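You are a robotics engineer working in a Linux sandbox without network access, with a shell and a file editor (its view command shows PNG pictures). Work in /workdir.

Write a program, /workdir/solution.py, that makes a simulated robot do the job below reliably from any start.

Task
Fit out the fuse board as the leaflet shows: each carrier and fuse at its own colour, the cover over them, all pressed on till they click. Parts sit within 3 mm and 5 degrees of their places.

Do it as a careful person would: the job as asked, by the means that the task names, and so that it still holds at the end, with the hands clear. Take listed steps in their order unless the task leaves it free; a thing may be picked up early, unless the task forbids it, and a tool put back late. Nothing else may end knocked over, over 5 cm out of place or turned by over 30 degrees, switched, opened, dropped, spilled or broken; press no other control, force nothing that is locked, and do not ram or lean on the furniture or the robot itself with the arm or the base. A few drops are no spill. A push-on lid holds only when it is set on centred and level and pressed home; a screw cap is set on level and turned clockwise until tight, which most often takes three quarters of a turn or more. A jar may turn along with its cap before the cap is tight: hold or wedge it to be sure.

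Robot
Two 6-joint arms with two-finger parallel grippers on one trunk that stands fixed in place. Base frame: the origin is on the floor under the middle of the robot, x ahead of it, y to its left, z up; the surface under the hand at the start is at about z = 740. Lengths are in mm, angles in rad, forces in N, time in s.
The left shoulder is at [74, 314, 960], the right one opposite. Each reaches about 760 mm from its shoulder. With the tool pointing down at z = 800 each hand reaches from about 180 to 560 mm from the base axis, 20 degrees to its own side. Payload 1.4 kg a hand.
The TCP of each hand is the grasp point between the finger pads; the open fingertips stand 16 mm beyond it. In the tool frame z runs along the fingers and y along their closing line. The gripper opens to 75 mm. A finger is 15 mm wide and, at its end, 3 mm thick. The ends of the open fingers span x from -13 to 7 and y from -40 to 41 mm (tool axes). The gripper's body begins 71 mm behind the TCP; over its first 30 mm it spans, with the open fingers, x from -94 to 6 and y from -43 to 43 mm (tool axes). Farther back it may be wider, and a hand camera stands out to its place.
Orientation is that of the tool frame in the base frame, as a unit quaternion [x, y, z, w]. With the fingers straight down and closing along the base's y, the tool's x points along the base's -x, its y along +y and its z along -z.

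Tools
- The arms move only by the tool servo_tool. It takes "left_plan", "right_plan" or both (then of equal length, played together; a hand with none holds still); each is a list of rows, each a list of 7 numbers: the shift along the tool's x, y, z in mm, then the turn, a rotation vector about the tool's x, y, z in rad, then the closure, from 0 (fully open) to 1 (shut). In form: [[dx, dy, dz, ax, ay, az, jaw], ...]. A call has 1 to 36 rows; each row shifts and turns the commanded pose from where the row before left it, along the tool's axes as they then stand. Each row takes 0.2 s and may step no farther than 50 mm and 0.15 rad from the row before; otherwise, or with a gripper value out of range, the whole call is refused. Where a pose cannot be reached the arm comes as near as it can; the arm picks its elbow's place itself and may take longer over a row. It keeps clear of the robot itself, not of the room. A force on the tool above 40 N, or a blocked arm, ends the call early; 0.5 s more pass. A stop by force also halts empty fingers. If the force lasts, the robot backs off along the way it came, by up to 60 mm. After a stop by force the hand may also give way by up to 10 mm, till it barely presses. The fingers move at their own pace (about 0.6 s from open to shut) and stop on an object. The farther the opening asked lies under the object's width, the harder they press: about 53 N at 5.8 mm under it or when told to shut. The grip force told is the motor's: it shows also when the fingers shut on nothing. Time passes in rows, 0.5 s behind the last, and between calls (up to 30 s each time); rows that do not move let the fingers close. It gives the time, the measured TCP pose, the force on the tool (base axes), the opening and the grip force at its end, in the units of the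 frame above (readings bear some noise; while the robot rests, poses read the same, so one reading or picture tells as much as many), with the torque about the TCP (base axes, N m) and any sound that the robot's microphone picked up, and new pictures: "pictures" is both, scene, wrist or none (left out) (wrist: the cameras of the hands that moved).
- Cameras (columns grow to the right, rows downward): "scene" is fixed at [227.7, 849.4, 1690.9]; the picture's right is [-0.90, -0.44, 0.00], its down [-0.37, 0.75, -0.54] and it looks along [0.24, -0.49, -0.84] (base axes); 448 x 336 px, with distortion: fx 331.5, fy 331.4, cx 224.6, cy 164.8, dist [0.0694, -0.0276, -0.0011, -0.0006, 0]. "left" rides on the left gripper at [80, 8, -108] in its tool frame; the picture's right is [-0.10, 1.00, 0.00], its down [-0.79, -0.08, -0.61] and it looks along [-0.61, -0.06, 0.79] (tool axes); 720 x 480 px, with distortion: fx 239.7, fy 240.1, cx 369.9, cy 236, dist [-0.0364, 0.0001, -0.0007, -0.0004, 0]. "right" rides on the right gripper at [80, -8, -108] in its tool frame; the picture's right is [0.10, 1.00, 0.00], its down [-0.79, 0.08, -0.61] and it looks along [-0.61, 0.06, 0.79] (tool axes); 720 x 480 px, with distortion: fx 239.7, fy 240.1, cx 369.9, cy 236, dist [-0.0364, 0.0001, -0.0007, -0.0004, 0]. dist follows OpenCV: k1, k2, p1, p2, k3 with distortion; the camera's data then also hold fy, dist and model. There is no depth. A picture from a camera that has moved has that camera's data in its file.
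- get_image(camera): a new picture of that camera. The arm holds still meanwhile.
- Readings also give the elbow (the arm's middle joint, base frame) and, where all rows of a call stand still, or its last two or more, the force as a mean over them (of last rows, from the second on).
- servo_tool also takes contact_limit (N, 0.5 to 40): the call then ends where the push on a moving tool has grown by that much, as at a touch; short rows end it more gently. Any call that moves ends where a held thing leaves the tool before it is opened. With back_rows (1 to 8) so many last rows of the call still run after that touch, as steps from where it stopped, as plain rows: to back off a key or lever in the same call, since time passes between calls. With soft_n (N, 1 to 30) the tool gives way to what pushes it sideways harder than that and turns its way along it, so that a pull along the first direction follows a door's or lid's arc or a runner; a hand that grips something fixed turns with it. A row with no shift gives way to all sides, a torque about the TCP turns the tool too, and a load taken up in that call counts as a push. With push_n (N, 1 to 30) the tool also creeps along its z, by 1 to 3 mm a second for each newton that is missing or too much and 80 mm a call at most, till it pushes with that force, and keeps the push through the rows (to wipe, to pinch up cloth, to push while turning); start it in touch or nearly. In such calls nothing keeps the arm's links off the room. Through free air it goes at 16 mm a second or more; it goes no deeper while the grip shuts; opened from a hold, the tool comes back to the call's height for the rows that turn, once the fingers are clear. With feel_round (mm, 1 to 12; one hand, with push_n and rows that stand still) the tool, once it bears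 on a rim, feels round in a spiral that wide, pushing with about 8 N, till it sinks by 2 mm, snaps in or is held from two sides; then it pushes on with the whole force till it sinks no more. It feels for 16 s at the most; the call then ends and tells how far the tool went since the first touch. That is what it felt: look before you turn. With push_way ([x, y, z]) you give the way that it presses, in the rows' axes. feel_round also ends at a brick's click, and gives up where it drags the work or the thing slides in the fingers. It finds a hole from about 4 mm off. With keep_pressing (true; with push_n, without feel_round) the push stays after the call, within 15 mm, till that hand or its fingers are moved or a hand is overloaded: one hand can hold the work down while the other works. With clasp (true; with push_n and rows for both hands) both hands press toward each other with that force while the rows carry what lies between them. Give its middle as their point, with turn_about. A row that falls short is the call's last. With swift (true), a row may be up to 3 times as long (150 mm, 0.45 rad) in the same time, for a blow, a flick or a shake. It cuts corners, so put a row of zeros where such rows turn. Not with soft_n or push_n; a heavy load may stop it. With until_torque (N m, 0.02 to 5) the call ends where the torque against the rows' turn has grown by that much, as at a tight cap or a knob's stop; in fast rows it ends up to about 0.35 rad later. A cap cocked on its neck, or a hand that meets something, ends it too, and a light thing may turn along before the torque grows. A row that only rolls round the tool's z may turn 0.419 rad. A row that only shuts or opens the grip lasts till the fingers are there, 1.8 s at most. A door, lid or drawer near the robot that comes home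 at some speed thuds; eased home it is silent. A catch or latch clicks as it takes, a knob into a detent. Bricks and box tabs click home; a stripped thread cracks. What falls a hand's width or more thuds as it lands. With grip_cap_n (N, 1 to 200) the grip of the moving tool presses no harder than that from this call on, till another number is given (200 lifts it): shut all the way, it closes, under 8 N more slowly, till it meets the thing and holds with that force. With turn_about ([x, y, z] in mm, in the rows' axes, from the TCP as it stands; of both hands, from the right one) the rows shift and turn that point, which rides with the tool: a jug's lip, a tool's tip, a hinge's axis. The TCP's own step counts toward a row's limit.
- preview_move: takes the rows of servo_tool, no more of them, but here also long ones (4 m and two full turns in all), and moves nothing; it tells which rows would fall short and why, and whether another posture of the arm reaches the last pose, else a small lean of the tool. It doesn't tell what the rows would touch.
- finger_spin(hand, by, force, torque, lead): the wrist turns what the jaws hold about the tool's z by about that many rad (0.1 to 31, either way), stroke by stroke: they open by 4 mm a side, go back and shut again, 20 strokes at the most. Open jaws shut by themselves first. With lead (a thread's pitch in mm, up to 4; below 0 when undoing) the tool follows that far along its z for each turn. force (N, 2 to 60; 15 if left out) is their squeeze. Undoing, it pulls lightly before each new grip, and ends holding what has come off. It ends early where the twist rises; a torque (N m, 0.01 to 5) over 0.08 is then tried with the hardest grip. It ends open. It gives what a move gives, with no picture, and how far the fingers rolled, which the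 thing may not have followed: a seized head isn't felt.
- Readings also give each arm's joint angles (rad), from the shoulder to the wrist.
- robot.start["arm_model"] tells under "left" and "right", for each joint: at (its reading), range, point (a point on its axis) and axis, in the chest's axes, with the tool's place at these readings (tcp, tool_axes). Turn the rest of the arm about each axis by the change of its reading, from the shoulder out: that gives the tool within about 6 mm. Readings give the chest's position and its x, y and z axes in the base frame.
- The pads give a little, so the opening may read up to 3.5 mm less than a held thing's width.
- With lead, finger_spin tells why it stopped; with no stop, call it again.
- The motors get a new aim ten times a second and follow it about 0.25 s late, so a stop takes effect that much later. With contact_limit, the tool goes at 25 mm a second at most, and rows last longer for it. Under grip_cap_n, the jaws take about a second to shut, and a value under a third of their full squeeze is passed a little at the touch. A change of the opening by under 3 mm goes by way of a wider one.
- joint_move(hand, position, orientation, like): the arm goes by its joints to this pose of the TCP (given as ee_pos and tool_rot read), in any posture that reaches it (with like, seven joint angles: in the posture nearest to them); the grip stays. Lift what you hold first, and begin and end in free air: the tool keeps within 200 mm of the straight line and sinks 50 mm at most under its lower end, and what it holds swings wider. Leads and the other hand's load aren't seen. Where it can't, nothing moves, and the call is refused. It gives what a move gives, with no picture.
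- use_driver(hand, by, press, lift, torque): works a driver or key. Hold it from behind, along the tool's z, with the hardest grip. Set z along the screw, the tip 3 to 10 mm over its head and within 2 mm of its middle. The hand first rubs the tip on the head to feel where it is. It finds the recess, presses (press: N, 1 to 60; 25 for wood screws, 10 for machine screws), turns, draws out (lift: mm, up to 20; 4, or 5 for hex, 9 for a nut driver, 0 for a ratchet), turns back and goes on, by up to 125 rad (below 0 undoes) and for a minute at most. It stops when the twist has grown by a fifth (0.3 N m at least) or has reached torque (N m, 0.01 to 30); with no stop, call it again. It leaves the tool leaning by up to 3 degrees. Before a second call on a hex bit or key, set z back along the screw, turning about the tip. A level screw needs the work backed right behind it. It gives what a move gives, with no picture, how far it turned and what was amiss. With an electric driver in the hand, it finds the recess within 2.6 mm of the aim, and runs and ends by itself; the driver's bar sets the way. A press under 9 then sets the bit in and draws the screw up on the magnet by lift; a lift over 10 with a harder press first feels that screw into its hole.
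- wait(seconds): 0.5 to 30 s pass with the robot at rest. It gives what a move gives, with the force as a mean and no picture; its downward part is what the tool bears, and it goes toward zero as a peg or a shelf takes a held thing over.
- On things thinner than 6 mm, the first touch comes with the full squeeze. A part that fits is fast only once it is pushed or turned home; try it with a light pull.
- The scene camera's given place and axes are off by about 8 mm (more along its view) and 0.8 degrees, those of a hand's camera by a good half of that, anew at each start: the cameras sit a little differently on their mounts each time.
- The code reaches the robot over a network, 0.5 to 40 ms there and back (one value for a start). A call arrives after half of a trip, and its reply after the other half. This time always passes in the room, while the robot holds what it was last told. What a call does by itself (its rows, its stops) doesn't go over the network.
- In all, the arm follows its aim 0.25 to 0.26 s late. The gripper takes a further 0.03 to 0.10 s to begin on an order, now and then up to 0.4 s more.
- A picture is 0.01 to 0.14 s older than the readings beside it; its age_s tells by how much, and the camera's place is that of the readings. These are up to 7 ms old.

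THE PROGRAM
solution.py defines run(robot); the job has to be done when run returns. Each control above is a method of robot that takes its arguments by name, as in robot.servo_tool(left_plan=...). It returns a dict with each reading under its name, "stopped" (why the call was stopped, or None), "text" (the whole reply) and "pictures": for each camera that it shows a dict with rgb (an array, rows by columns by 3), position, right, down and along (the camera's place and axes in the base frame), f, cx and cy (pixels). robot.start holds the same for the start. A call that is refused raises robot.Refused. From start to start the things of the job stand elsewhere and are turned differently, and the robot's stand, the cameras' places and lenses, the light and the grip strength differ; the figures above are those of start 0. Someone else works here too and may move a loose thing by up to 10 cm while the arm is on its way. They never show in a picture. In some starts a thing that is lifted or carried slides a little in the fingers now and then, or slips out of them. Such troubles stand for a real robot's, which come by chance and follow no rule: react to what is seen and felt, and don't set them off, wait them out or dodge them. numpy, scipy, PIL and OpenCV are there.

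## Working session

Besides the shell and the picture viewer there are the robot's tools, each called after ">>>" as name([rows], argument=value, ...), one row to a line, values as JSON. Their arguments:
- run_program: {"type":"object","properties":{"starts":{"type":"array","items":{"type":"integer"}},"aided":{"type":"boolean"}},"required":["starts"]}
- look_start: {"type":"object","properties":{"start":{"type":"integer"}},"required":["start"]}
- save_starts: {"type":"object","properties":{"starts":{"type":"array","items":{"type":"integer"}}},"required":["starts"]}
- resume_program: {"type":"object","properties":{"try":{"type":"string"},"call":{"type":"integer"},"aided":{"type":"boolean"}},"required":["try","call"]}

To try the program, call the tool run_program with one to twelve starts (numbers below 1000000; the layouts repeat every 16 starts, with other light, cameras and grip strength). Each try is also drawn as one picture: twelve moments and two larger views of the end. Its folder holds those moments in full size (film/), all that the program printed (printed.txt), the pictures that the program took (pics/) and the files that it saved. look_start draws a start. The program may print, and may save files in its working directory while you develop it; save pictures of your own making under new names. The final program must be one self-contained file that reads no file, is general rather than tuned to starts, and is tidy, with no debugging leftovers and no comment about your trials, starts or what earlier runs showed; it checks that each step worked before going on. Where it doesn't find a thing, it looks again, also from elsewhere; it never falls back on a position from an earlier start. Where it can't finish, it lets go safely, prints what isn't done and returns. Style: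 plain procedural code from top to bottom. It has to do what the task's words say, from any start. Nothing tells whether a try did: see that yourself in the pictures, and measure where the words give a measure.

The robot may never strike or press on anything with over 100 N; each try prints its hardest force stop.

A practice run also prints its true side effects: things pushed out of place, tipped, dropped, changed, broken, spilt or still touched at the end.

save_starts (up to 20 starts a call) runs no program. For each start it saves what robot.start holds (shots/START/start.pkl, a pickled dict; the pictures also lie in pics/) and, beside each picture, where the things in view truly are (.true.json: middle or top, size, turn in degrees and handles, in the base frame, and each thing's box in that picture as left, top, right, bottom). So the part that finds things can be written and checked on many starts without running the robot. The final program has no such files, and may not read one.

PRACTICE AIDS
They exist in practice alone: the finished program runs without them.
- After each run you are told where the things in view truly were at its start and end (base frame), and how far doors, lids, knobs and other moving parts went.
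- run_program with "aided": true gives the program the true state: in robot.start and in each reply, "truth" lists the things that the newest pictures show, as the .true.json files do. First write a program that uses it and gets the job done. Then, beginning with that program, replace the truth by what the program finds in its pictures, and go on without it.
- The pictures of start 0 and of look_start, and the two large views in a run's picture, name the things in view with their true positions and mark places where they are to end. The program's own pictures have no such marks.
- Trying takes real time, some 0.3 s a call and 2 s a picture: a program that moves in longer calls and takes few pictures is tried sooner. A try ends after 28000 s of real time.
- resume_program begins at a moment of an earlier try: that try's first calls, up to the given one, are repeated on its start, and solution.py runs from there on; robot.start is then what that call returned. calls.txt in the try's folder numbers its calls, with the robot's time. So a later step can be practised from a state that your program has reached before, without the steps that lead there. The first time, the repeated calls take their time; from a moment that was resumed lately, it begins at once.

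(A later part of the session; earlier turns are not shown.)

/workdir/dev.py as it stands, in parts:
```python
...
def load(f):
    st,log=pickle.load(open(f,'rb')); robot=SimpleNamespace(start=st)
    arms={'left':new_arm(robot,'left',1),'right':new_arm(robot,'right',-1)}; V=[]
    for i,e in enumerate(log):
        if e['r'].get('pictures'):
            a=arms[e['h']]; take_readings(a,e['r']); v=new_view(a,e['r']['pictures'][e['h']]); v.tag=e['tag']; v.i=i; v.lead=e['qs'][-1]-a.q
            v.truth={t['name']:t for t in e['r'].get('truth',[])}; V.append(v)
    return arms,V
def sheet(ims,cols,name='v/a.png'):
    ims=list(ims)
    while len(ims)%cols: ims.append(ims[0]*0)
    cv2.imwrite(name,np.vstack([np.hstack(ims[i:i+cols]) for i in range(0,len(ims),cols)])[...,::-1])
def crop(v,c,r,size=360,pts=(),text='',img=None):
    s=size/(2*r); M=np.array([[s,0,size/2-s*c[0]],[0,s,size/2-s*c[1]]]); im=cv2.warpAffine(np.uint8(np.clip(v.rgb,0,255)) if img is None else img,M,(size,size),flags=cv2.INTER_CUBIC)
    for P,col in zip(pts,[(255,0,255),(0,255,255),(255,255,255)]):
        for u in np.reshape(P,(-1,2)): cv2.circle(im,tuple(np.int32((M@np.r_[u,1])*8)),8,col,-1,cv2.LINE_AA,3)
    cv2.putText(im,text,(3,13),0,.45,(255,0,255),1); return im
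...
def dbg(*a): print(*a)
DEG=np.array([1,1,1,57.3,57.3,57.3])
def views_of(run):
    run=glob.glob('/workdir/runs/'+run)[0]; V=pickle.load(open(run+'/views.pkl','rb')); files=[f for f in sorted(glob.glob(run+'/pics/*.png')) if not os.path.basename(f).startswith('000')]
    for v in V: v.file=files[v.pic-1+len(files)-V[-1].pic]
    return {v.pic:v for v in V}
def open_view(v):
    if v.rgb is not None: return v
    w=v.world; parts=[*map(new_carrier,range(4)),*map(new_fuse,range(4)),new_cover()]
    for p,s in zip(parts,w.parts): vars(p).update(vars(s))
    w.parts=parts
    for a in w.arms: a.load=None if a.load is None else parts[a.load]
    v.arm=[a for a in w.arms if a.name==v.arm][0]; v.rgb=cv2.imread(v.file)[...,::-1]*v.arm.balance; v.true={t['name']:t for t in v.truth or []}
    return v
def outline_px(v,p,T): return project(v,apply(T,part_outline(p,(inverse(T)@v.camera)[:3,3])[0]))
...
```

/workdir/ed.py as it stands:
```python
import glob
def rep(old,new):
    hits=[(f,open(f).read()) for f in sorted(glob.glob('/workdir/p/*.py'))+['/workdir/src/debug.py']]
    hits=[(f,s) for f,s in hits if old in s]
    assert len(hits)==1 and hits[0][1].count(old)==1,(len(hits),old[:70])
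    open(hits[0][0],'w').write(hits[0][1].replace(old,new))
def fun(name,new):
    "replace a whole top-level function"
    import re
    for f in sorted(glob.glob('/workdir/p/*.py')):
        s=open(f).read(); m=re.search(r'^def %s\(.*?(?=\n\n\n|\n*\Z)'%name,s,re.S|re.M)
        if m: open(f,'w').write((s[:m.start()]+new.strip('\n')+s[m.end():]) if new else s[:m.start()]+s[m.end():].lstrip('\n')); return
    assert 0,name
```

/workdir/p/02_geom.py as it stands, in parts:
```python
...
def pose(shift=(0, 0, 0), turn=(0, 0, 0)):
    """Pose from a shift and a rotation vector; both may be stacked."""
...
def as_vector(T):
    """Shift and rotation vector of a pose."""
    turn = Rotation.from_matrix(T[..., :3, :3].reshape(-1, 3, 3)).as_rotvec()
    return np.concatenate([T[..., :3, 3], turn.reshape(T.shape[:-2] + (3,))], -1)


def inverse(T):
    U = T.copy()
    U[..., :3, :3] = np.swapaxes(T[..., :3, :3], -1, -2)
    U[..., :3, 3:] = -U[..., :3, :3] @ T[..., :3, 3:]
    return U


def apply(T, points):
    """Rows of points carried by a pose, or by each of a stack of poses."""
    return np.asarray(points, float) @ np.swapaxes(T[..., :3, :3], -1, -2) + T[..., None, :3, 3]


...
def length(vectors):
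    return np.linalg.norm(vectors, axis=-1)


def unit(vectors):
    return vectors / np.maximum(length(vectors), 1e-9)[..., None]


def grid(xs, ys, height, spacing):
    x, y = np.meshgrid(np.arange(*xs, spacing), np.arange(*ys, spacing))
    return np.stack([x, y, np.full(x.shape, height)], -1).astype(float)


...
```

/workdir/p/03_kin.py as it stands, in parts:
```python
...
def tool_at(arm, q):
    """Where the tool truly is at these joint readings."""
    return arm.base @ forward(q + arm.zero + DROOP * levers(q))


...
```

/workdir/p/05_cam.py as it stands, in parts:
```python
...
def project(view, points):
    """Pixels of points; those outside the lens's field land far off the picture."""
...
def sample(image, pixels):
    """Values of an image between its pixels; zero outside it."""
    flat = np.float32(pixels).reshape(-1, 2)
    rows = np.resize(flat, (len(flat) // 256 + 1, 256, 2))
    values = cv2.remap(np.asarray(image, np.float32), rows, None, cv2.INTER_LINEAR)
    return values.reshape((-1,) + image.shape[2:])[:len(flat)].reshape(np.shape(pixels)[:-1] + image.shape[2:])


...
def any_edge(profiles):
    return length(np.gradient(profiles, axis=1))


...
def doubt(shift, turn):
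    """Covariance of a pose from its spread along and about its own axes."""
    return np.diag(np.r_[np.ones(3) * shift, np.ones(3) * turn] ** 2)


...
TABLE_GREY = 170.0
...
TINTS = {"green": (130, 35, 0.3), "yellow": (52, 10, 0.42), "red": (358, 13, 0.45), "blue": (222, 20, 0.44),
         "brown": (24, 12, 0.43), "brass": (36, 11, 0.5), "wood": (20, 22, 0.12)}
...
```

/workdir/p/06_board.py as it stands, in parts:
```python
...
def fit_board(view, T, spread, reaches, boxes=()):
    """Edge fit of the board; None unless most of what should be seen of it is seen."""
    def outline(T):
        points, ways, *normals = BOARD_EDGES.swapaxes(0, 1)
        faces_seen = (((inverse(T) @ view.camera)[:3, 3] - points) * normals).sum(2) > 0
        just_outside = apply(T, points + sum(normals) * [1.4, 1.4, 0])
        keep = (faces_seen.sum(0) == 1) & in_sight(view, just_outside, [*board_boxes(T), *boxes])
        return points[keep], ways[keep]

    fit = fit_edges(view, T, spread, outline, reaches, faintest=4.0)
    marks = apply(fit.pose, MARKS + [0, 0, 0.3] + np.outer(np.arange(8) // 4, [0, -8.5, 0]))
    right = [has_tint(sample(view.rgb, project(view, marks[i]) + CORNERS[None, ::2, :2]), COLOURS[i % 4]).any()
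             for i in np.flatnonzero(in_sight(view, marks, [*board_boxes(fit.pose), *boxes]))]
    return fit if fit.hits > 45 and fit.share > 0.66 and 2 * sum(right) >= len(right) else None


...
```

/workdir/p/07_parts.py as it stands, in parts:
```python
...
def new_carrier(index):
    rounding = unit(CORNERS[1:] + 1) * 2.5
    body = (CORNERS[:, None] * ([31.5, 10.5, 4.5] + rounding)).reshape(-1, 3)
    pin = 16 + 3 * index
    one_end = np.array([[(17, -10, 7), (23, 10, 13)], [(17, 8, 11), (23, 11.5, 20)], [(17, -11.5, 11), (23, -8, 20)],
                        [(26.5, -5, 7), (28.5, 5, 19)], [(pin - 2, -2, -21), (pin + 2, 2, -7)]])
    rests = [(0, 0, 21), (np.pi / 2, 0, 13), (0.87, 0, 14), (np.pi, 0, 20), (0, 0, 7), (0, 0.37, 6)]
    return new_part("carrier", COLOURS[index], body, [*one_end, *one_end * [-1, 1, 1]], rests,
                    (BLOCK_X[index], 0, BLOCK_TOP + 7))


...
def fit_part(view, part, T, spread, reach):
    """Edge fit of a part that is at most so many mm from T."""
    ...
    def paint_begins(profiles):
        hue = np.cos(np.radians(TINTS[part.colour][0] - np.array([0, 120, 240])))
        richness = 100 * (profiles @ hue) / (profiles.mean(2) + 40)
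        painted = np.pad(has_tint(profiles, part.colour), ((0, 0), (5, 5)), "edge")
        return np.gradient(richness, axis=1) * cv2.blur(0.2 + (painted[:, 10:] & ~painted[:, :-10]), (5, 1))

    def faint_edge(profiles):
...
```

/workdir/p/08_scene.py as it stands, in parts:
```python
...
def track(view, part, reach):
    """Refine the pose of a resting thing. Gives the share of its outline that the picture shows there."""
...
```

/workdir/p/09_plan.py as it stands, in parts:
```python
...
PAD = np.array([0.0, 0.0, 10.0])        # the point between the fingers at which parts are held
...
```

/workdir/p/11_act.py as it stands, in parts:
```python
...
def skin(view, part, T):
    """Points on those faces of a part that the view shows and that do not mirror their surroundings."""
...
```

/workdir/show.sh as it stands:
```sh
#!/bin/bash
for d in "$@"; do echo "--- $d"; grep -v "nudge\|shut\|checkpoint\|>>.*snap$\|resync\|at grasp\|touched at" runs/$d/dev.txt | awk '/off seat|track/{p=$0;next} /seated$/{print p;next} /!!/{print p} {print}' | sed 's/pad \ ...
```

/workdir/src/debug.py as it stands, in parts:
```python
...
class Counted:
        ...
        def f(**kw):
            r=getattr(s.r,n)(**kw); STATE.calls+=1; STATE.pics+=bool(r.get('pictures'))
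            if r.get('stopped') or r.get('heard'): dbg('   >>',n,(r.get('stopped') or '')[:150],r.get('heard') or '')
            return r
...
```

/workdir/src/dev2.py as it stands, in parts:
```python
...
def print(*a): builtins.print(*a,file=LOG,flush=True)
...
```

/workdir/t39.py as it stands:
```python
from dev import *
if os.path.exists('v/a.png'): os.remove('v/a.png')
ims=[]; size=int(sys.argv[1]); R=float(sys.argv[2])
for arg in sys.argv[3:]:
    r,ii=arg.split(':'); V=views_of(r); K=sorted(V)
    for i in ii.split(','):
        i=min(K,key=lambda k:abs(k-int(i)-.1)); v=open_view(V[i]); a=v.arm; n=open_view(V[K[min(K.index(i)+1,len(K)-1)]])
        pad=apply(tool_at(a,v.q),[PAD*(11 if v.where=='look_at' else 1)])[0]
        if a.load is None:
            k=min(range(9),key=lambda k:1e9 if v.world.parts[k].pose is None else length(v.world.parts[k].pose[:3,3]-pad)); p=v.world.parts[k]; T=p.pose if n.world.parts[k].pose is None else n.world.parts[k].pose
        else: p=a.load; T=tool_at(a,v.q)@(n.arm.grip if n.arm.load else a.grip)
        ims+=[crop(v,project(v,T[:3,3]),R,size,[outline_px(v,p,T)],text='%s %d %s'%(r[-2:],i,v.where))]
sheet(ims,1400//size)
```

```bash
cd /workdir && W=150 bash show.sh 036_start0 036_start2 036_start4 036_start6
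```

```text
--- 036_start0
40/19 == green carrier [424.7 481.9 29. ] tilt 0 score [0.67] left lean 6 width 26 x 0 cost 0.5 
51/23 grip share 0.77 change [-0.8 -0.1 0. -0. -0. 0. ]
57/27 SLIDE [0. 0.] 0.68 0.68
59/28 SLIDE [0. 0.] 0.69 0.69
62/30 SLIDE [0. 0.] 0.68 0.68
65/31 SLIDE [0. 0.] 0.67 0.67
65/31 landed [-0.2 -0.2 -6.9] 
66/31 push F 14.0 gap 25.5 
67/31 press F 25.3 gap 25.5 snap 
70/33 SLIDE [0. 0.] 0.67 0.67
70/33 off seat [ 0.3 0.2 0.6 -1.5 0.5 -0.2] true [0.4 0.6 0.3] yaw 0 tilt 2 b0.82
78/35 == yellow carrier [352. 655.7 21. ] tilt 0 score [0.81] left lean 0 width 26 x 0 cost 0.6 
82/37 track 0.12 [ 0.2 -0.3 -0. 0. -0. 0.4]
82/37 !! yellow carrier it is no longer where it was 
107/47 == yellow carrier [354.9 654.7 21. ] tilt 0 score [0.76] left lean 0 width 26 x 0 cost 0.6 
110/48 track 0.41 [ 0. 0.9 0. 0. -0. 0.5]
110/48 !! yellow carrier it is no longer where it was 
136/59 == yellow carrier [354.7 654.4 21. ] tilt 0 score [0.73] left lean 0 width 26 x 0 cost 0.6 
138/60 track 0.40 [ 0. 0.8 -0. -0. -0. -0.2]
138/60 !! yellow carrier it is no longer where it was 
138/60 end real 369 cpu 40
--- 036_start2
38/17 == green carrier [584.3 449. 29. ] tilt 0 score [0.71] left lean 24 width 26 x 0 cost 0.7 
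50/20 grip share 0.97 change [-0.7 -0.2 0. -0. -0. 0.1]
67/26 landed [-0.9 0.1 -7.1] 
68/26 push F 14.0 gap 25.4 snap 
69/27 off seat [-0.4 0. 1.3 0.3 1.1 -0.1] true [-1.1 0.9 0.3] yaw 0 tilt 1 b0.98
77/29 == yellow carrier [456.7 457.9 21. ] tilt 0 score [0.86] left lean 18 width 26 x 0 cost 0.6 
79/30 track 0.00 [0. 0. 0.]
79/30 !! yellow carrier it is no longer where it was 
104/40 == yellow carrier [425.8 377.6 13. ] tilt 90 score [0.78] left lean 48 width 68 x 0 cost 3.6 
115/43 grip share 0.88 change [ 0.1 -0. -0.6 -0. 0. -0. ]
117/44 SLIDE [0. 0.] 0.49 0.49
120/45 SLIDE [0. 0.] 0.27 0.27
111/42 track 0.67 [ 0.1 -0. -0.4 0. 0.2 0. ]
120/45 !! yellow carrier it has shifted between the fingers 
148/54 == yellow carrier [460.2 357.9 13. ] tilt 90 score [0.78] left lean 48 width 68 x 0 cost 3.5 
161/58 grip share 0.82 change [ 0.1 -0. -0.9 -0. -0. 0. ]
163/59 SLIDE [0. 0.] 0.58 0.58
166/60 SLIDE [0. 0.] 0.31 0.31
154/57 track 0.71 [-0.3 -0. -0.2 0. -0. -0. ]
166/60 !! yellow carrier it has shifted between the fingers 
166/60 end real 449 cpu 53
--- 036_start4
41/20 == green carrier [592.7 362.3 29. ] tilt 0 score [0.73] left lean 18 width 26 x 0 cost 0.6 
51/23 grip share 0.94 change [-0.5 -0.2 0. -0. -0. 0.1]
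63/28 landed [-0.1 -0.4 -5.1] 
64/28 push F 13.8 gap 25.3 
65/28 press F 24.5 gap 25.3 snap 
67/29 off seat [ 0.6 0.2 0.1 -1.4 0.6 -0.1] true [-0.7 0.6 0.3] yaw 0 tilt 1 b0.83
75/31 == yellow carrier [391.5 488.3 21. ] tilt 0 score [0.8] left lean 6 width 26 x 0 cost 0.5 
85/34 grip share 0.77 change [-0. -0.3 -0. -0. -0. 0. ]
98/41 landed [-0.9 0.3 -6.8] 
99/41 push F 15.3 gap 25.2 
100/41 press F 25.4 gap 25.2 snap 
103/43 off seat [-0.3 -0.4 1.2 -1.4 0.4 -0.1] true [ 0.4 -0.3 0.3] yaw 0 tilt 0 b0.89
111/45 == red carrier [431.3 301. 21. ] tilt 0 score [0.78] left lean 12 width 26 x 0 cost 0.7 
120/48 grip share 0.84 change [ 0.1 -0.5 -0. -0. -0. 0.1]
124/50 SLIDE [ 2.8 -3.6] 0.17 0.44
132/53 landed [ 1.9 -1.3 4.9] 
146/59 landed [-0.8 0.5 -7.5] 
147/59 push F 16.1 gap 24.9 snap 
148/60 off seat [-0.2 -0.9 0.9 -0.3 1.1 -0.1] true [-0.4 -0.3 0.3] yaw 0 tilt 0 b0.87
157/63 == blue carrier [607. 420.5 29. ] tilt 0 score [0.74] left lean 42 width 26 x 0 cost 2.1 
170/67 grip share 0.96 change [ 0.6 -0.8 0. -0.1 0. 0.1]
175/70 off seat [-5. -5.3 28.8 -0.8 0.8 -0.1] true [-7.2 -4.5 29.3] yaw 0 tilt 1 b0.82
178/72 !! blue carrier the board is no longer where it was 
207/82 == blue carrier [436.1 368.8 21. ] tilt 0 score [0.71] left lean -24 width 26 x 0 cost 1.5 
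212/84 track 0.40 [-0.2 -0.3 -0. -0. 0. -0.5]
212/84 !! blue carrier it is no longer where it was 
236/93 == blue carrier [436. 366.5 21. ] tilt 0 score [0.61] left lean -24 width 26 x 0 cost 1.5 
245/96 grip share 0.78 change [-0.2 -0.3 0. 0. 0. 0.1]
274/103 landed [ 0.3 -0. -9.1] 
275/103 push F 16.5 gap 25.1 
276/103 press F 25.8 gap 25.1 
286/107 grip share 0.69 change [-2. 0.4 -0.1 -0. 0. -0. ]
287/107 push F 17.2 gap 19.6 
280/106 off seat [ 0.3 -0.1 1.2 -1. 1.2 -0.1] true [0.3 0.3 1.3] yaw 0 tilt 2 b0.92
289/109 !! blue carrier it slipped out of the fingers 
289/109 end real 783 cpu 65
--- 036_start6
56/26 == green carrier [382.8 405. 29. ] tilt 0 score [0.75] left lean 24 width 26 x 0 cost 0.8 
68/29 grip share 0.88 change [ 0.7 -0.4 0. -0. 0. 0.1]
71/30 >> servo_tool stopped in row 12 (left hand): the held thing left the tool; the commanded pose is now the measured one 
63/28 track 0.82 [ 1.8 -1.3 -0. 0. 0. 0.4]
71/30 !! green carrier the arm was stopped on its way ['stopped in row 12 (left hand): the held thing left the tool; the commanded pose is now the mea
63/28 track 0.82 [ 1.8 -1.3 -0. 0. 0. 0.4]
91/38 !! green carrier it is not to be seen 
63/28 track 0.82 [ 1.8 -1.3 -0. 0. 0. 0.4]
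111/45 !! green carrier it is not to be seen 
111/45 end real 303 cpu 38
```

```bash
cd /workdir && python3 t39.py 350 70 036_start0:37,48,60 036_start7:52 036_start4:84 036_start2:43,44,45
```

```text
(no output)
```

View /workdir/v/a.png

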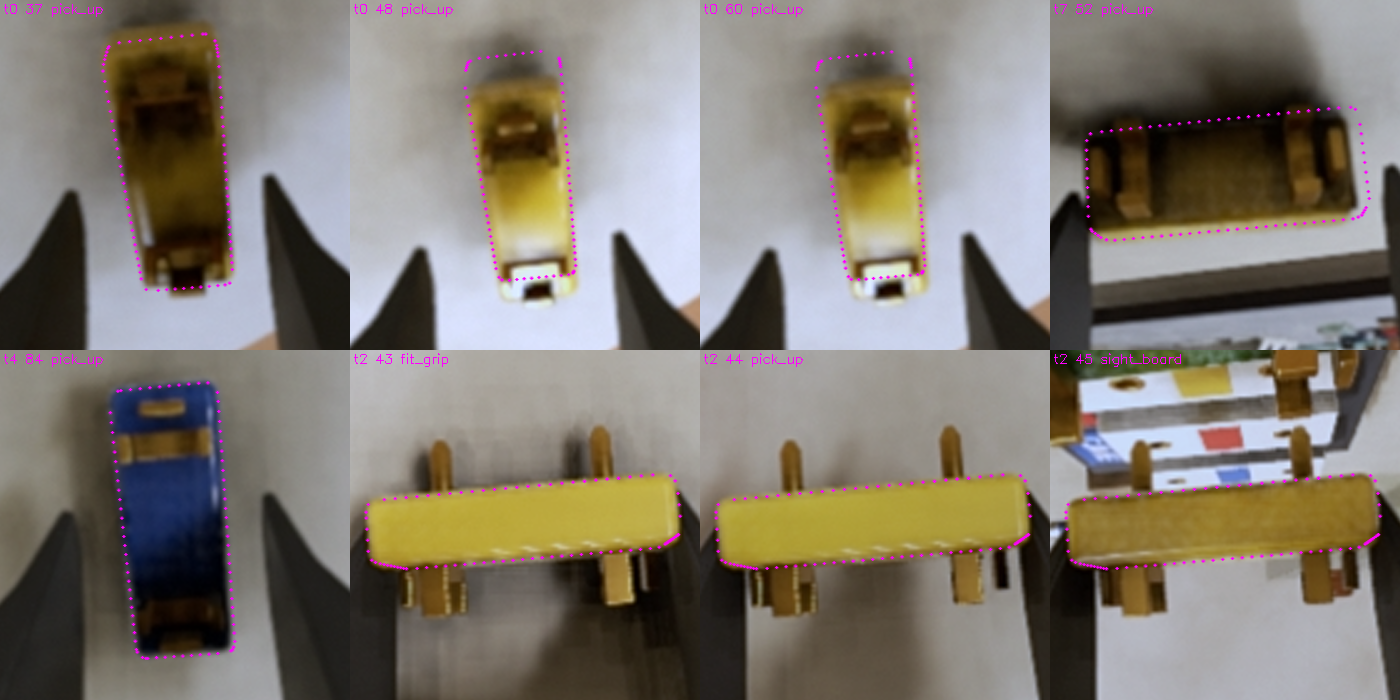

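```bash
cd /workdir && W=150 bash show.sh 036_start1 036_start7 036_start12 036_start14 | grep -v "push F\|press F"
```

```text
--- 036_start1
38/17 == green carrier [476.3 576.4 29. ] tilt 0 score [0.71] left lean 12 width 26 x 0 cost 0.6 
50/20 grip share 0.97 change [ 0.3 -0.2 0. -0. 0. 0. ]
52/21 SLIDE [6.5 1.8] -0.02 0.75
58/24 SLIDE [0. 0.] 0.66 0.66
61/25 SLIDE [0. 0.] 0.70 0.70
61/25 landed [ 2.1 -0.3 5. ] 
75/30 landed [ 0.3 -0.6 1.4] 
84/34 SLIDE [0. 0.] 0.69 0.69
84/34 landed [-1.1 1.2 -7.9] 
88/35 SLIDE [0. 0.] 0.63 0.63
88/35 off seat [ 0.2 -0.3 -0.4 -0.8 1.2 -0.3] true [ 0. -0. 0.3] yaw 0 tilt 1 b0.85
96/37 == yellow carrier [630.2 568.4 21. ] tilt 0 score [0.78] left lean 36 width 26 x 0 cost 3.5 [-0.2 -0. -0. ] 
114/44 grip share 0.90 change [ 1.5 -0.6 -0. -0.1 0. 0.1]
133/51 landed [-0.7 0.4 -1.2] 
142/55 landed [ 0.4 0.5 -7.5] 
152/57 grip share 0.85 change [ 2.5 -0.1 0. -0. 0. 0. ]
154/58 off seat [ 1.3 -0. 0.5 -0.7 0.8 -0. ] true [0.8 0.1 0.3] yaw 0 tilt 1 b0.87
162/60 == red carrier [557.2 439.8 21. ] tilt 0 score [0.78] left lean 18 width 26 x 0 cost 0.7 
172/63 grip share 0.84 change [-0.4 -0.4 0. -0. -0. 0.1]
188/70 landed [-0.6 -0.2 -7.6] 
190/71 off seat [ 0.2 -0.3 0.7 -1. 0.5 -0.2] true [ 0.3 -0.3 0.3] yaw 0 tilt 1 b0.86
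198/73 == blue carrier [462.8 634.6 29. ] tilt 0 score [0.69] left lean 24 width 26 x 0 cost 0.8 
205/76 grip share 1.00 change [-0.9 -0.3 0. -0. -0. 0.1]
206/76 >> servo_tool stopped in row 12 (left hand): the held thing left the tool; the commanded pose is now the measured one 
202/75 track 0.89 [-0.8 -0.4 -0. -0. 0. -0.6]
207/77 !! blue carrier it slipped out of the fingers 
232/87 == blue carrier [465. 632.2 29. ] tilt 0 score [0.65] left lean 24 width 26 x 0 cost 0.8 
253/91 grip share 0.83 change [ 0.7 -0.4 0. -0. 0. 0.1]
258/94 SLIDE [ 4.2 -1.8] 0.27 0.76
246/90 track 0.85 [-0.5 0.6 -0. -0. -0. 0. ]
258/94 !! blue carrier the board is no longer where it was 
287/104 == blue carrier [474.3 394.7 21. ] tilt 0 score [0.72] left lean 18 width 26 x 0 cost 0.8 
289/105 track 0.02 [ 0. -5.4 0. 0. -0. -1.1]
289/105 !! blue carrier it is no longer where it was 
289/105 end real 786 cpu 58
--- 036_start7
39/18 == green carrier [583.7 449.1 29. ] tilt 0 score [0.82] left lean 24 width 26 x 0 cost 0.8 
55/23 grip share 0.90 change [-0.6 -0.1 0. -0. -0. 0. ]
74/30 landed [-0.5 -0.5 -7.1] 
78/31 off seat [-0.3 -0.3 0.4 0.6 0.3 -0.1] true [-0.1 -0.9 0.3] yaw 0 tilt 1 b0.97
86/33 == yellow carrier [581.9 672.7 21. ] tilt 0 score [0.7] left lean 48 width 26 x 0 cost 1.9 
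104/38 track 0.00 [-0. 0. 0. 0. 0. 0.]
104/38 !! yellow carrier it is no longer where it was 
129/48 == yellow carrier [575.7 641. 13. ] tilt 90 score [0.7] left lean -48 width 68 x 0 cost 5.7 [440. 470. 21.]
141/52 track 0.09 [-0.6 0. -0.2 0. -0.3 -0. ]
141/52 !! yellow carrier it is no longer where it was 
165/61 == yellow carrier [577.6 643.4 13. ] tilt 90 score [0.71] left lean -42 width 68 x 0 cost 5.5 [440. 470. 21.]
169/63 track 0.03 [-1.2 -0. -0. 0. -0.1 -0. ]
169/63 !! yellow carrier it is no longer where it was 
169/63 end real 409 cpu 49
--- 036_start12
40/19 == green carrier [460.8 396.8 29. ] tilt 0 score [0.72] left lean 18 width 26 x 0 cost 0.6 
49/22 grip share 0.88 change [-0.2 -0.1 -0. -0. -0. 0.1]
70/29 landed [-1.1 -0.1 -6.6] 
72/30 off seat [-0.8 -0.1 2. -0.1 1.3 -0.1] true [0.1 0.2 0.3] yaw 0 tilt 1 b0.85
80/32 == yellow carrier [486.6 616. 21. ] tilt 0 score [0.86] left lean 18 width 26 x 0 cost 0.7 
93/38 grip share 0.68 change [ 0.1 -0.1 -0. -0. -0. 0. ]
109/44 landed [ 0.9 -0.1 2.5] 
122/50 landed [ 0.5 -0.5 -7.9] 
126/51 off seat [ 0.7 -0.5 0. 0. -0.1 0.4] true [0. 0.2 0.3] yaw 0 tilt 0 b0.83
134/53 == red carrier [458. 335.9 29. ] tilt 0 score [0.74] left lean 12 width 26 x 0 cost 0.6 
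144/57 grip share 1.00 change [ 0.1 -0.1 -0. -0. -0. 0. ]
158/64 landed [-1.1 -0.1 -6.9] 
162/65 off seat [-1.1 -0.3 1.6 0.6 0.5 -0.1] true [-0. 0.2 0.3] yaw 0 tilt 1 b0.86
170/67 == blue carrier [464.7 459. 29. ] tilt 0 score [0.68] left lean 12 width 26 x 0 cost 0.6 
183/71 grip share 1.00 change [-0.4 -0.1 0. -0. -0. 0. ]
177/70 track 0.82 [-0. -0.3 -0. 0. -0. -0.1]
187/73 !! blue carrier the board is no longer where it was 
215/82 == blue carrier [373.2 228.3 21. ] tilt 0 score [0.7] left lean 12 width 26 x 0 cost 0.6 
224/85 grip share 0.97 change [ 0.6 -0. -0. -0. -0. 0. ]
228/87 off seat [-1.8 -2.8 37.7 -0. 0.1 -0.2] true [-1.1 -2.8 37.3] yaw -1 tilt 0 b0.85
230/88 !! blue carrier the board is no longer where it was 
258/97 == blue carrier [372.1 230. 21. ] tilt 0 score [0.7] left lean 12 width 26 x 0 cost 0.6 
266/100 grip share 0.84 change [-1. -0.2 0. -0. -0. 0.1]
270/102 off seat [-1.6 -1.1 37.4 -0.1 0.1 -0.1] true [-2.1 -0.8 37.3] yaw 0 tilt 0 b0.88
272/103 !! blue carrier the board is no longer where it was 
272/103 end real 800 cpu 62
--- 036_start14
42/21 == green carrier [574.8 427.5 29. ] tilt 0 score [0.74] left lean 18 width 26 x 0 cost 0.7 
49/24 grip share 0.75 change [-0.1 -0.3 -0. -0. -0. 0.1]
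63/30 landed [-0.3 -0.2 -7.4] 
65/31 off seat [-0.4 -0.5 1.1 1. 0.3 -0.2] true [ 0.6 -0.7 0.3] yaw 0 tilt 1 b0.87
73/33 == yellow carrier [513.1 626.3 21. ] tilt 0 score [0.84] left lean 30 width 26 x 0 cost 1.0 
84/37 grip share 0.72 change [ 1.1 -0.1 0. 0. 0. 0. ]
99/43 landed [-1.2 -0.5 -7.1] 
103/44 off seat [-1.3 -0.3 0.8 0.5 0.1 0.6] true [-0.4 -0.3 0.3] yaw 0 tilt 1 b0.88
111/46 == red carrier [579.5 368.2 29. ] tilt 0 score [0.72] left lean 18 width 26 x 0 cost 0.6 
123/49 grip share 0.97 change [ 0.4 -0.3 -0. -0. 0. 0.1]
141/55 landed [-1.4 -0.6 -6.9] 
145/56 off seat [-1.4 -0.5 1.2 0.9 0.4 -0.3] true [ 0.5 -0.5 0.3] yaw 0 tilt 0 b0.88
154/59 == blue carrier [350. 476.8 21. ] tilt 0 score [0.69] left lean 6 width 26 x 0 cost 0.5 
164/63 grip share 0.49 change [-1.1 0. -0. 0. -0. -0. ]
168/65 off seat [-0.8 1.3 37.8 0.4 0.3 0.4] true [ 0.6 0.6 36.3] yaw 1 tilt 1 b0.75
170/66 !! blue carrier the board is no longer where it was 
199/76 == blue carrier [407.1 327.8 21. ] tilt 0 score [0.71] left lean 12 width 26 x 0 cost 0.5 
206/79 grip share 0.75 change [ 0.1 -0.1 -0. -0. -0. 0. ]
213/83 off seat [-1.2 -0.2 20.1 0.3 0.3 -0.2] true [ 0.4 -0.4 18.3] yaw 0 tilt 0 b0.82
216/84 !! blue carrier the board is no longer where it was 
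244/93 == blue carrier [404.5 328.2 21. ] tilt 0 score [0.71] left lean 12 width 26 x 0 cost 0.5 
253/97 grip share 0.72 change [-0.3 -0.1 -0. -0. -0. 0. ]
262/102 off seat [ 2.3 -1.3 20.4 0.3 -0. -0.1] true [ 3.3 -1.2 18.3] yaw 0 tilt 1 b0.86
265/103 !! blue carrier the board is no longer where it was 
265/103 end real 770 cpu 70
```

```bash
cd /workdir && cat > e2.py <<'EOF'
from ed import *
rep('''    one_end = np.array([[(17, -10, 7), (23, 10, 13)], [(17, 8, 11), (23, 11.5, 20)], [(17, -11.5, 11), (23, -8, 20)],
                        [(26.5, -5, 7), (28.5, 5, 19)], [(pin - 2, -2, -21), (pin + 2, 2, -7)]])''',
'''    one_end = np.array([[(17, -8, 7), (23, 8, 12)], [(17, 7.5, 10), (23, 10.3, 20)], [(17, -10.3, 10), (23, -7.5, 20)],
                        [(26.7, -5, 7), (28.5, 5, 17)], [(pin - 2, -2, -21), (pin + 2, 2, -7)]])''')
rep('''        richness = 100 * (profiles @ hue) / (profiles.mean(2) + 40)
        painted = np.pad(has_tint(profiles, part.colour), ((0, 0), (5, 5)), "edge")
        return np.gradient(richness, axis=1) * cv2.blur(0.2 + (painted[:, 10:] & ~painted[:, :-10]), (5, 1))
''','''        richness = 100 * (profiles @ hue) / (profiles.mean(2) + PAR[0])
        painted = np.pad(has_tint(profiles, part.colour, PAR[1]), ((0, 0), (5, 5)), "edge")
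        change = np.gradient(richness, axis=1) + PAR[2] * any_edge(np.log(profiles + 30))
        return change * cv2.blur(PAR[3] + (painted[:, 10:] & ~painted[:, :-10]), (5, 1))
''')
fun('has_tint','''PAR=[40,0,0,0.2]
def has_tint(rgb, colour, shaded=False):
    """Which pixels have a colour; in the shade it may be much darker, and yellow turns towards orange."""
    hue, tolerance, least = TINTS[colour]
    h, s, v = cv2.split(cv2.cvtColor(rgb / TABLE_GREY, cv2.COLOR_RGB2HSV))
    tolerance += shaded * np.interp(s, (0.6, 0.75), (0, 12))
    return (abs((h - hue + 180) % 360 - 180) < tolerance) & (s > least) & (s * v > least / (9 if shaded else 4))
''')
EOF
python3 e2.py; cat > t52.py <<'EOF'
from dev import *
import time
sets=[[40,0,0,.2],[20,1,0,.3],[20,1,15,.3],[20,1,30,.3],[20,1,30,.2]]
rows=[]; ims=[]
for r in ['030_start8','031_start8']+['036_start%d'%k for k in (0,1,2,4,6,7,12,14)]:
    V=views_of(r)
    for i,v in V.items():
        if v.where!='pick_up' or any(a.load is not None for a in v.world.arms): continue
        v=open_view(v); pad=apply(tool_at(v.arm,v.q),[PAD])[0]
        p=[p for p in v.world.parts if not p.seated][0]
        s=[]; F=[]
        for P in sets:
            PAR[:]=P; axes = np.kron(np.eye(2), p.pose[:3, :3]); reach=8
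            spread = axes.T @ doubt((reach / 2, reach / 2, 0.15), (0.002, 0.002, reach / 150)) @ axes
            fit=fit_part(v,p,p.pose,spread,reach); s.append(fit.share); F.append(fit)
        d=[length(f.pose[:3,3]-F[0].pose[:3,3]) for f in F]
        rows.append(s+d+[p.kind=='carrier',p.kind=='fuse'])
        if min(s)<.55 or max(d)>1:
            print(r,i,p.name,np.array(s),np.array(d)); ims.append(crop(v,project(v,p.pose[:3,3]),70,230,[outline_px(v,p,F[3].pose)],text='%s %d'%(r[-2:],i)))
        v.rgb=None
rows=np.array(rows); print(rows[rows[:,-2]>0].mean(0)); print(rows[rows[:,-1]>0].mean(0)); sheet(ims,6)
EOF
python3 t52.py
```

```text
031_start8 100 yellow fuse [0.79 0.61 0.42 0.77 0.74] [0.   0.55 0.78 0.17 0.14]
036_start0 37 yellow carrier [0.12 0.59 0.65 0.79 0.61] [0.   5.92 6.   5.84 3.73]
036_start0 48 yellow carrier [0.44 0.45 0.47 0.5  0.42] [0.   2.04 2.05 2.4  2.01]
036_start0 60 yellow carrier [0.42 0.42 0.45 0.5  0.44] [0.   1.65 1.72 1.7  1.58]
036_start1 105 blue carrier [0.03 0.03 0.03 0.03 0.03] [0.   0.02 0.04 0.05 0.07]
036_start2 30 yellow carrier [0. 0. 0. 0. 0.] [0. 0. 0. 0. 0.]
036_start2 41 yellow carrier [0.64 0.55 0.57 0.57 0.54] [0.   0.2  0.33 0.78 0.77]
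036_start4 65 blue carrier [0.55 0.58 0.61 0.6  0.6 ] [0.   0.06 0.27 1.39 0.17]
036_start4 66 blue carrier [0.66 0.66 0.62 0.59 0.64] [0.   0.07 0.13 1.34 0.12]
036_start4 84 blue carrier [0.43 0.35 0.39 0.65 0.43] [0.   0.02 0.1  0.39 0.32]
036_start4 95 blue carrier [0.5  0.46 0.51 0.71 0.57] [0.   0.08 0.28 0.42 0.41]
036_start7 34 yellow carrier [0.8  0.63 0.51 0.49 0.53] [0.   0.13 0.3  0.57 0.79]
036_start7 38 yellow carrier [0.   0.02 0.06 0.02 0.06] [0.   1.05 1.85 1.23 1.72]
036_start7 50 yellow carrier [0.55 0.75 0.77 0.74 0.77] [0.   0.74 0.83 0.9  0.85]
036_start7 52 yellow carrier [0.22 0.34 0.18 0.2  0.18] [0.   8.9  8.67 8.29 7.66]
036_start7 62 yellow carrier [0.51 0.85 0.85 0.84 0.84] [0.   0.46 0.4  0.38 0.38]
036_start7 63 yellow carrier [0.05 0.09 0.06 0.05 0.12] [0.   1.85 0.82 2.03 1.42]
036_start14 35 yellow carrier [0.56 0.59 0.53 0.56 0.62] [0.   1.75 1.21 1.17 1.08]
036_start14 36 yellow carrier [0.53 0.5  0.53 0.48 0.48] [0.   0.83 0.71 0.54 0.54]
036_start14 61 blue carrier [0.45 0.46 0.46 0.52 0.49] [0.   0.07 0.1  0.13 0.13]
036_start14 62 blue carrier [0.45 0.45 0.55 0.56 0.42] [0.   0.16 0.21 0.25 0.22]
[0.69 0.69 0.7  0.73 0.7  0.   0.37 0.4  0.48 0.4  1.   0.  ]
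[0.74 0.71 0.74 0.76 0.76 0.   0.07 0.09 0.12 0.11 0.   1.  ]
```

View /workdir/v/a.png

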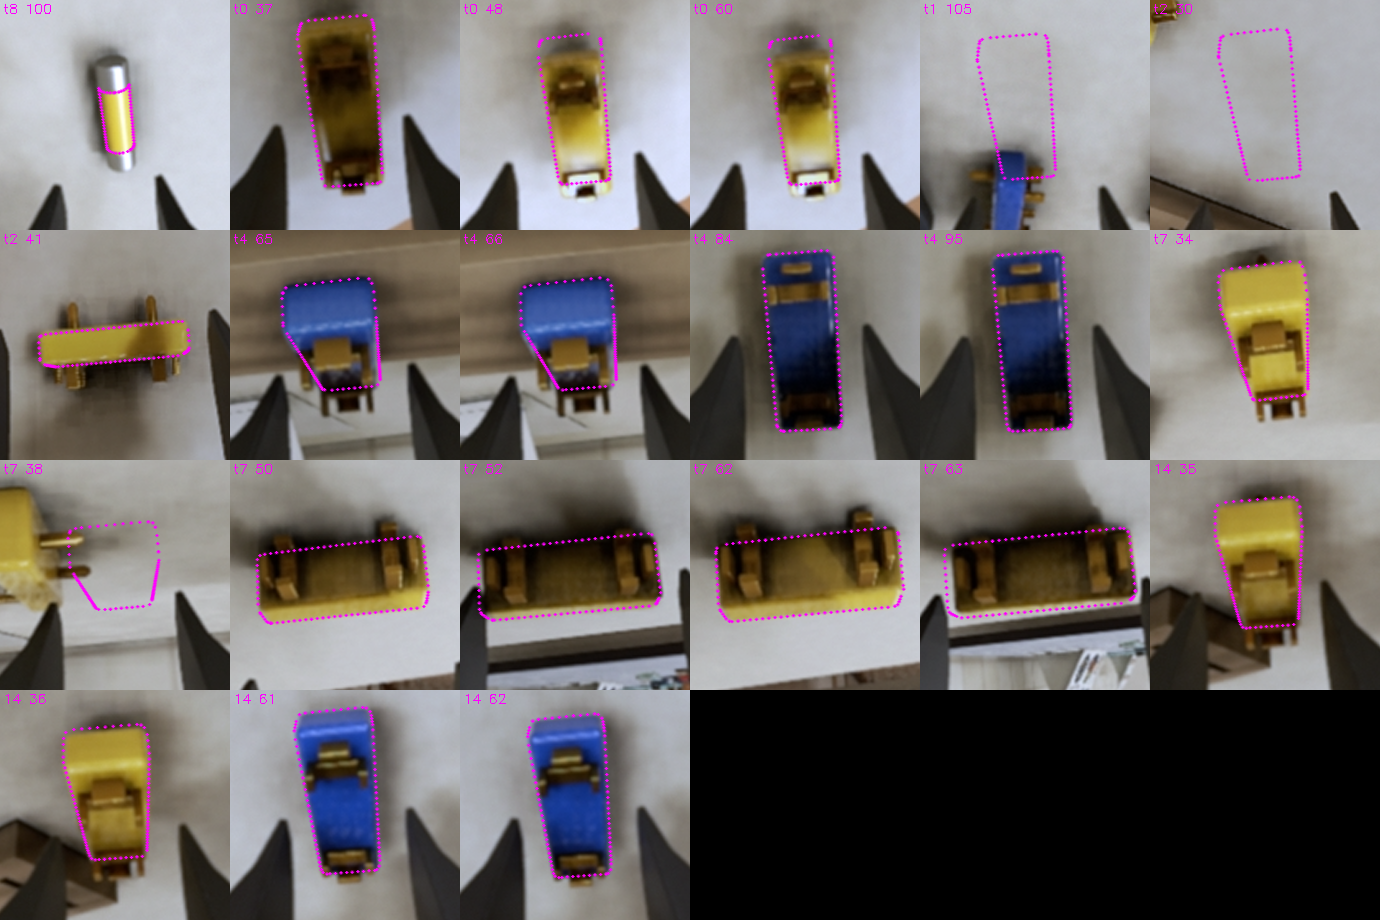

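```bash
cd /workdir && cat > t53.py <<'EOF'
from dev import *
PAR[:]=[20,1,30,.3]
V=views_of('036_start0'); ims=[]
P0=open_view(V[48]).world.parts[1].pose
for i in (34,35,36,37,46,47,48):
    v=open_view(V[i]); p=v.world.parts[1]; axes = np.kron(np.eye(2), P0[:3, :3]); reach=6
    out=[]
    for hz in (.15,3):
        spread = axes.T @ doubt((reach / 2, reach / 2, hz), (0.002, 0.002, reach / 150)) @ axes
        fit=max((fit_part(v,p,pose(s)@P0,spread,reach) for s in grid((-14,15),(-14,15),0,7).reshape(-1,3)),key=lambda f:f.share); out+=[fit.pose[:3,3],round(fit.share,2)]
        if hz<1: F=fit
    print(i,v.where,v.q,*out,v.true['yellow fuse carrier']['centre'])
    ims.append(crop(v,project(v,P0[:3,3]),60,350,[outline_px(v,p,P0),outline_px(v,p,F.pose)],text='%d'%i))
print(v.world.board[:3,3],v.arm.zero)
sheet(ims,4)
EOF
python3 t53.py
```

```text
34 look_at [ 0.79  1.02  0.79  1.42 -0.02  0.83] [352.06 655.68  21.  ] 0.75 [352.99 655.54  19.2 ] 0.75 [340.0, 657.0, 761.0]
35 look_at [ 0.92  1.    0.82  1.4  -0.02 -0.65] [349.61 658.81  21.  ] 0.68 [349.87 659.19  19.59] 0.7 [340.0, 657.0, 761.0]
36 pick_up [ 0.95  0.87  1.21  1.15 -0.02 -1.49] [346.89 658.88  21.  ] 0.76 [346.76 659.    20.45] 0.74 [340.0, 657.0, 761.0]
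37 pick_up [ 0.97  0.92  1.26  1.04 -0.02 -1.48] [348.9  657.4   20.99] 0.76 [348.31 657.95  18.65] 0.88 [340.0, 657.0, 761.0]
46 look_at [ 0.92  1.04  0.76  1.43 -0.01 -0.64] [349.32 658.54  21.  ] 0.77 [349.17 658.    22.59] 0.74 [340.0, 657.0, 761.0]
47 look_at [ 0.79  1.03  0.76  1.43 -0.02  0.82] [354.58 654.94  21.01] 0.74 [354.91 654.88  20.54] 0.75 [340.0, 657.0, 761.0]
48 pick_up [ 0.95  0.88  1.2   1.15 -0.02 -1.5 ] [346.32 659.4   21.  ] 0.73 [346.22 659.43  20.64] 0.71 [340.0, 657.0, 761.0]
[447.99 289.16   0.  ] [ 0.   -0.01  0.   -0.08  0.01 -0.09]
```

View /workdir/v/a.png

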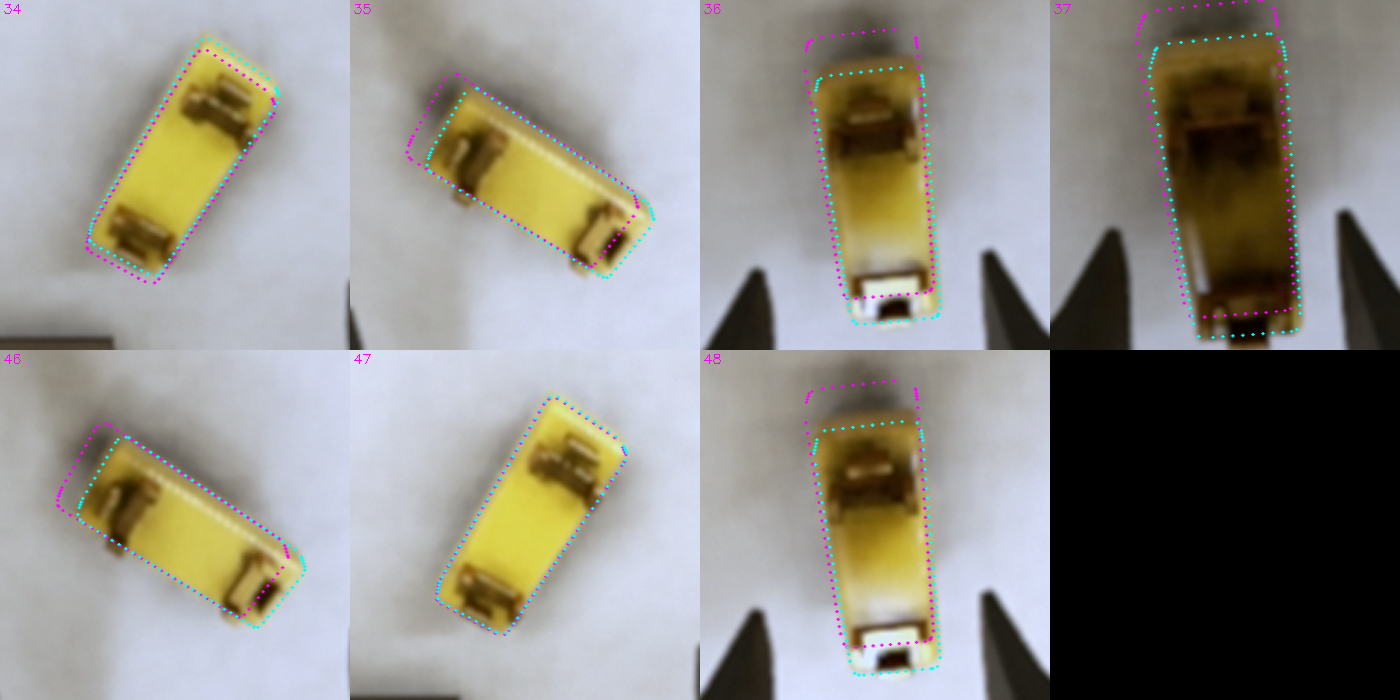

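```bash
cd /workdir && cat > e3.py <<'EOF'
from ed import *
rep('PAR=[40,0,0,0.2]\n','')
rep('PAR[0]','20'); rep('PAR[1]','shaded=True'); rep('PAR[2]','30'); rep('PAR[3]','0.3')
fun('track','''def track(view, part, reach, scope=0):
    """Refine the pose of a resting thing, from starts within scope. Gives the share of its outline that is seen."""
    axes = np.kron(np.eye(2), part.pose[:3, :3])
    grazing = 1 / (unit(view.camera[:3, 3] - part.pose[:3, 3])[2] ** 2 + 0.05)
    spread = axes.T @ doubt((reach / 2, reach / 2, 0.12 * grazing), (0.0015 * grazing, 0.0015 * grazing, reach / 150)) @ axes
    starts = pose(grid((-scope, scope + 1), (-scope, scope + 1), 0, 7).reshape(-1, 3)) @ part.pose
    fit = max((fit_part(view, part, start, spread, reach) for start in starts),
              key=lambda fit: fit.share - 0.005 * length(fit.pose[:3, 3] - part.pose[:3, 3]))
    dbg('   track %.2f'%fit.share,as_vector(inverse(part.pose)@fit.pose)*DEG) if part.kind!='holder' else 0  #D
    if fit.share > 0.38:
        part.pose = fit.pose
    return fit.share
''')
EOF
python3 e3.py; cat > t54.py <<'EOF'
from dev import *
def tex(view,mode):
    grey = view.rgb.min(2) / (view.rgb.max(2) + 20); L=np.log(view.rgb+30)
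    sh=[L,L,np.dstack([L[...,0]-L[...,1],L[...,1]-L[...,2]]),np.dstack([L[...,0]-L[...,1],L[...,1]-L[...,2],.3*L.mean(2)])][mode]
    d=cv2.GaussianBlur(sh,(0,0),0.8)-cv2.GaussianBlur(sh,(0,0),3)
    if mode==1: d=np.tanh(d/.1)
    if mode==3: d=np.tanh(d/.08)
    return d
def job(r):
    V=views_of(r); K=sorted(V); rows=[]; kept=None
    for n,i in enumerate(K):
        v=V[i]
        if all(a.load is None for a in v.world.arms): continue
        v=open_view(v)
        if v.arm.load.kind!='carrier': continue
        if v.where=='fit_grip':
            if n+1==len(K): break
            kept=v; grip=open_view(V[K[n+1]]).arm.grip; KT=[tex(v,m) for m in range(4)]; cnt=0; continue
        if kept is None: continue
        cnt+=1
        if cnt>4: continue
        arm=v.arm; tool=tool_at(arm,kept.q)
        slides = grid((-3, 12.1), (-2, 2.1), 0, 0.5).reshape(-1, 3); z=np.flatnonzero(~slides.any(1))[0]
        down=unit(-tool_at(arm,v.q)[2,:3]*[1,0,1])
        moves = pose(PAD + slides[:, :1] * down, slides[:, 1:2] * Y / 16) @ pose(-PAD)
        px=project(kept, apply(tool @ moves @ inverse(tool), skin(kept, arm.load, tool @ grip))); s=''; row=[]
        for m in range(4):
            now,before=sample(tex(v,m),px),sample(KT[m],px[z])
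            M=unit((now - now.mean(1, keepdims=True)).reshape(len(moves), -1)) @ unit((before - before.mean(0)).ravel()); b=M.argmax()
            s+=' | %4.1f %4.1f %5.2f %.2f'%(*slides[b][:2]*[1,57.3/16],M[z],M[b]); row+=[M[z],M[b]]
        rows.append(row)
        if min(row)<.55 and cnt<4: print(r,i,arm.load.colour,s)
    return rows
from multiprocessing import Pool
cv2.setNumThreads(0)
R=np.vstack([x for x in Pool(2).map(job,['030_start8']+['036_start%d'%k for k in (0,1,2,4,7,12,14)]) if x]); print(np.percentile(R[R[:,1]-R[:,0]<.05],[0,5,25,50],axis=0))
EOF
python3 t54.py
```

```text
036_start1 21 green  |  8.5  0.0  0.02 0.87 |  8.5  0.0  0.03 0.77 |  8.5  0.0  0.13 0.88 |  8.5  0.0  0.10 0.86
036_start1 22 green  |  9.5  1.8  0.06 0.72 |  9.5  1.8  0.07 0.62 |  8.5  0.0  0.05 0.77 |  8.5  0.0  0.07 0.71
036_start1 23 green  |  9.5  1.8  0.10 0.70 |  9.5  1.8  0.11 0.60 |  8.5  0.0  0.01 0.77 |  8.5  0.0  0.05 0.70
036_start1 77 blue  | 12.0  5.4  0.08 0.15 | -3.0  3.6  0.08 0.17 |  4.0 -7.2  0.02 0.15 | 12.0 -1.8  0.01 0.12
036_start1 94 blue  |  4.5 -3.6  0.31 0.79 |  4.5 -3.6  0.09 0.69 |  4.5 -3.6 -0.10 0.79 |  4.5 -3.6 -0.06 0.77
036_start4 50 red  |  3.5 -5.4  0.24 0.52 |  3.5 -5.4  0.15 0.57 |  4.5 -3.6 -0.10 0.79 |  4.5 -3.6 -0.02 0.69
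036_start4 51 red  |  3.5 -5.4  0.22 0.51 |  4.0 -5.4  0.13 0.54 |  5.0 -3.6 -0.08 0.79 |  5.0 -3.6 -0.00 0.68
036_start2 44 yellow  |  0.5  0.0  0.52 0.53 |  0.0  0.0  0.56 0.56 |  0.0  0.0  0.83 0.83 |  0.0  0.0  0.72 0.72
036_start2 45 yellow  |  0.0  3.6  0.34 0.37 |  0.0  3.6  0.29 0.30 |  0.0  0.0  0.61 0.61 |  0.0  0.0  0.50 0.50
036_start2 59 yellow  |  0.5  0.0  0.56 0.57 |  0.5  0.0  0.53 0.53 |  0.0  0.0  0.81 0.81 |  0.0  0.0  0.70 0.70
036_start2 60 yellow  |  0.0  3.6  0.32 0.35 | -2.0  7.2  0.19 0.24 |  0.0  0.0  0.56 0.56 |  0.0  1.8  0.45 0.46
[[0.32 0.35 0.19 0.24 0.56 0.56 0.45 0.46]
 [0.68 0.68 0.67 0.67 0.74 0.76 0.74 0.74]
 [0.84 0.85 0.8  0.8  0.87 0.87 0.86 0.86]
 [0.93 0.93 0.87 0.87 0.92 0.92 0.9  0.9 ]]
```

```bash
cd /workdir && sed -e "s/kind!='carrier'/kind!='fuse'/; s/\['030_start8'\]+\[.*\]) if x/['030_start8','031_start8']) if x/; s/cnt>4/cnt>14/; s/min(row)<.55 and cnt<4/min(row[4:6])<.6/" t54.py > t55.py; sed -i 's/sh=\[L,L,/sh=[np.dstack([grey,grey]),L,/' t55.py; python3 t55.py | tail -20; cat > t56.py <<'EOF'
from dev import *
W=pickle.load(open('worlds.pkl','rb'))
for k,w in W.items():
    o=[]
    for p in w.parts:
        d=[length((p.pose-a.base)[:2,3]) for a in w.arms]; a=w.arms[int(np.argmin(d))]; h=np.arctan2(*(p.pose-a.base)[1::-1,3]); y=np.arctan2(p.pose[1,0],p.pose[0,0])
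        if min(d)>570: o.append('%s %s d%.0f rel%.0f z%.0f'%(p.name,a.name[0],min(d),(np.degrees(y-h)+90)%180-90,p.pose[2,3]))
    print(k,w.board[:2,3].round(),'%.0f'%np.degrees(np.arctan2(w.board[1,0],w.board[0,0])),o)
EOF
python3 t56.py
```

```text
[[0.69 0.72 0.52 0.54 0.78 0.78 0.72 0.72]
 [0.71 0.72 0.59 0.59 0.8  0.8  0.74 0.74]
 [0.91 0.94 0.79 0.8  0.91 0.91 0.87 0.87]
 [0.95 0.95 0.83 0.84 0.93 0.93 0.9  0.91]]
1 [503. 265.] 26 ['yellow carrier l d632 rel-47 z21', 'cover l d627 rel-51 z30']
2 [561. 153.] -89 ['blue carrier l d573 rel-24 z27', 'cover r d582 rel69 z30']
3 [655. 189.] 106 ['yellow carrier l d763 rel-3 z21', 'blue carrier l d639 rel-25 z21', 'cover r d641 rel17 z30']
4 [499. 188.] -2 ['cover r d624 rel65 z30']
5 [567. 191.] -42 ['cover r d658 rel-49 z30']
6 [540.  97.] 88 ['cover r d600 rel21 z30']
8 [484. 238.] -117 []
9 [389. 205.] 46 []
10 [517. 278.] -6 ['yellow carrier l d747 rel-67 z13', 'blue carrier l d620 rel-2 z28', 'cover l d657 rel-78 z30']
11 [513. 251.] -96 ['yellow carrier l d638 rel-59 z13', 'green fuse l d576 rel-10 z7', 'cover l d732 rel-74 z30']
12 [505. 163.] 91 ['cover r d590 rel56 z30']
13 [572. 139.] -170 ['yellow carrier l d655 rel35 z21', 'cover r d597 rel52 z30']
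14 [494. 132.] 106 []
15 [425. 266.] -170 ['cover r d624 rel-72 z30']
```

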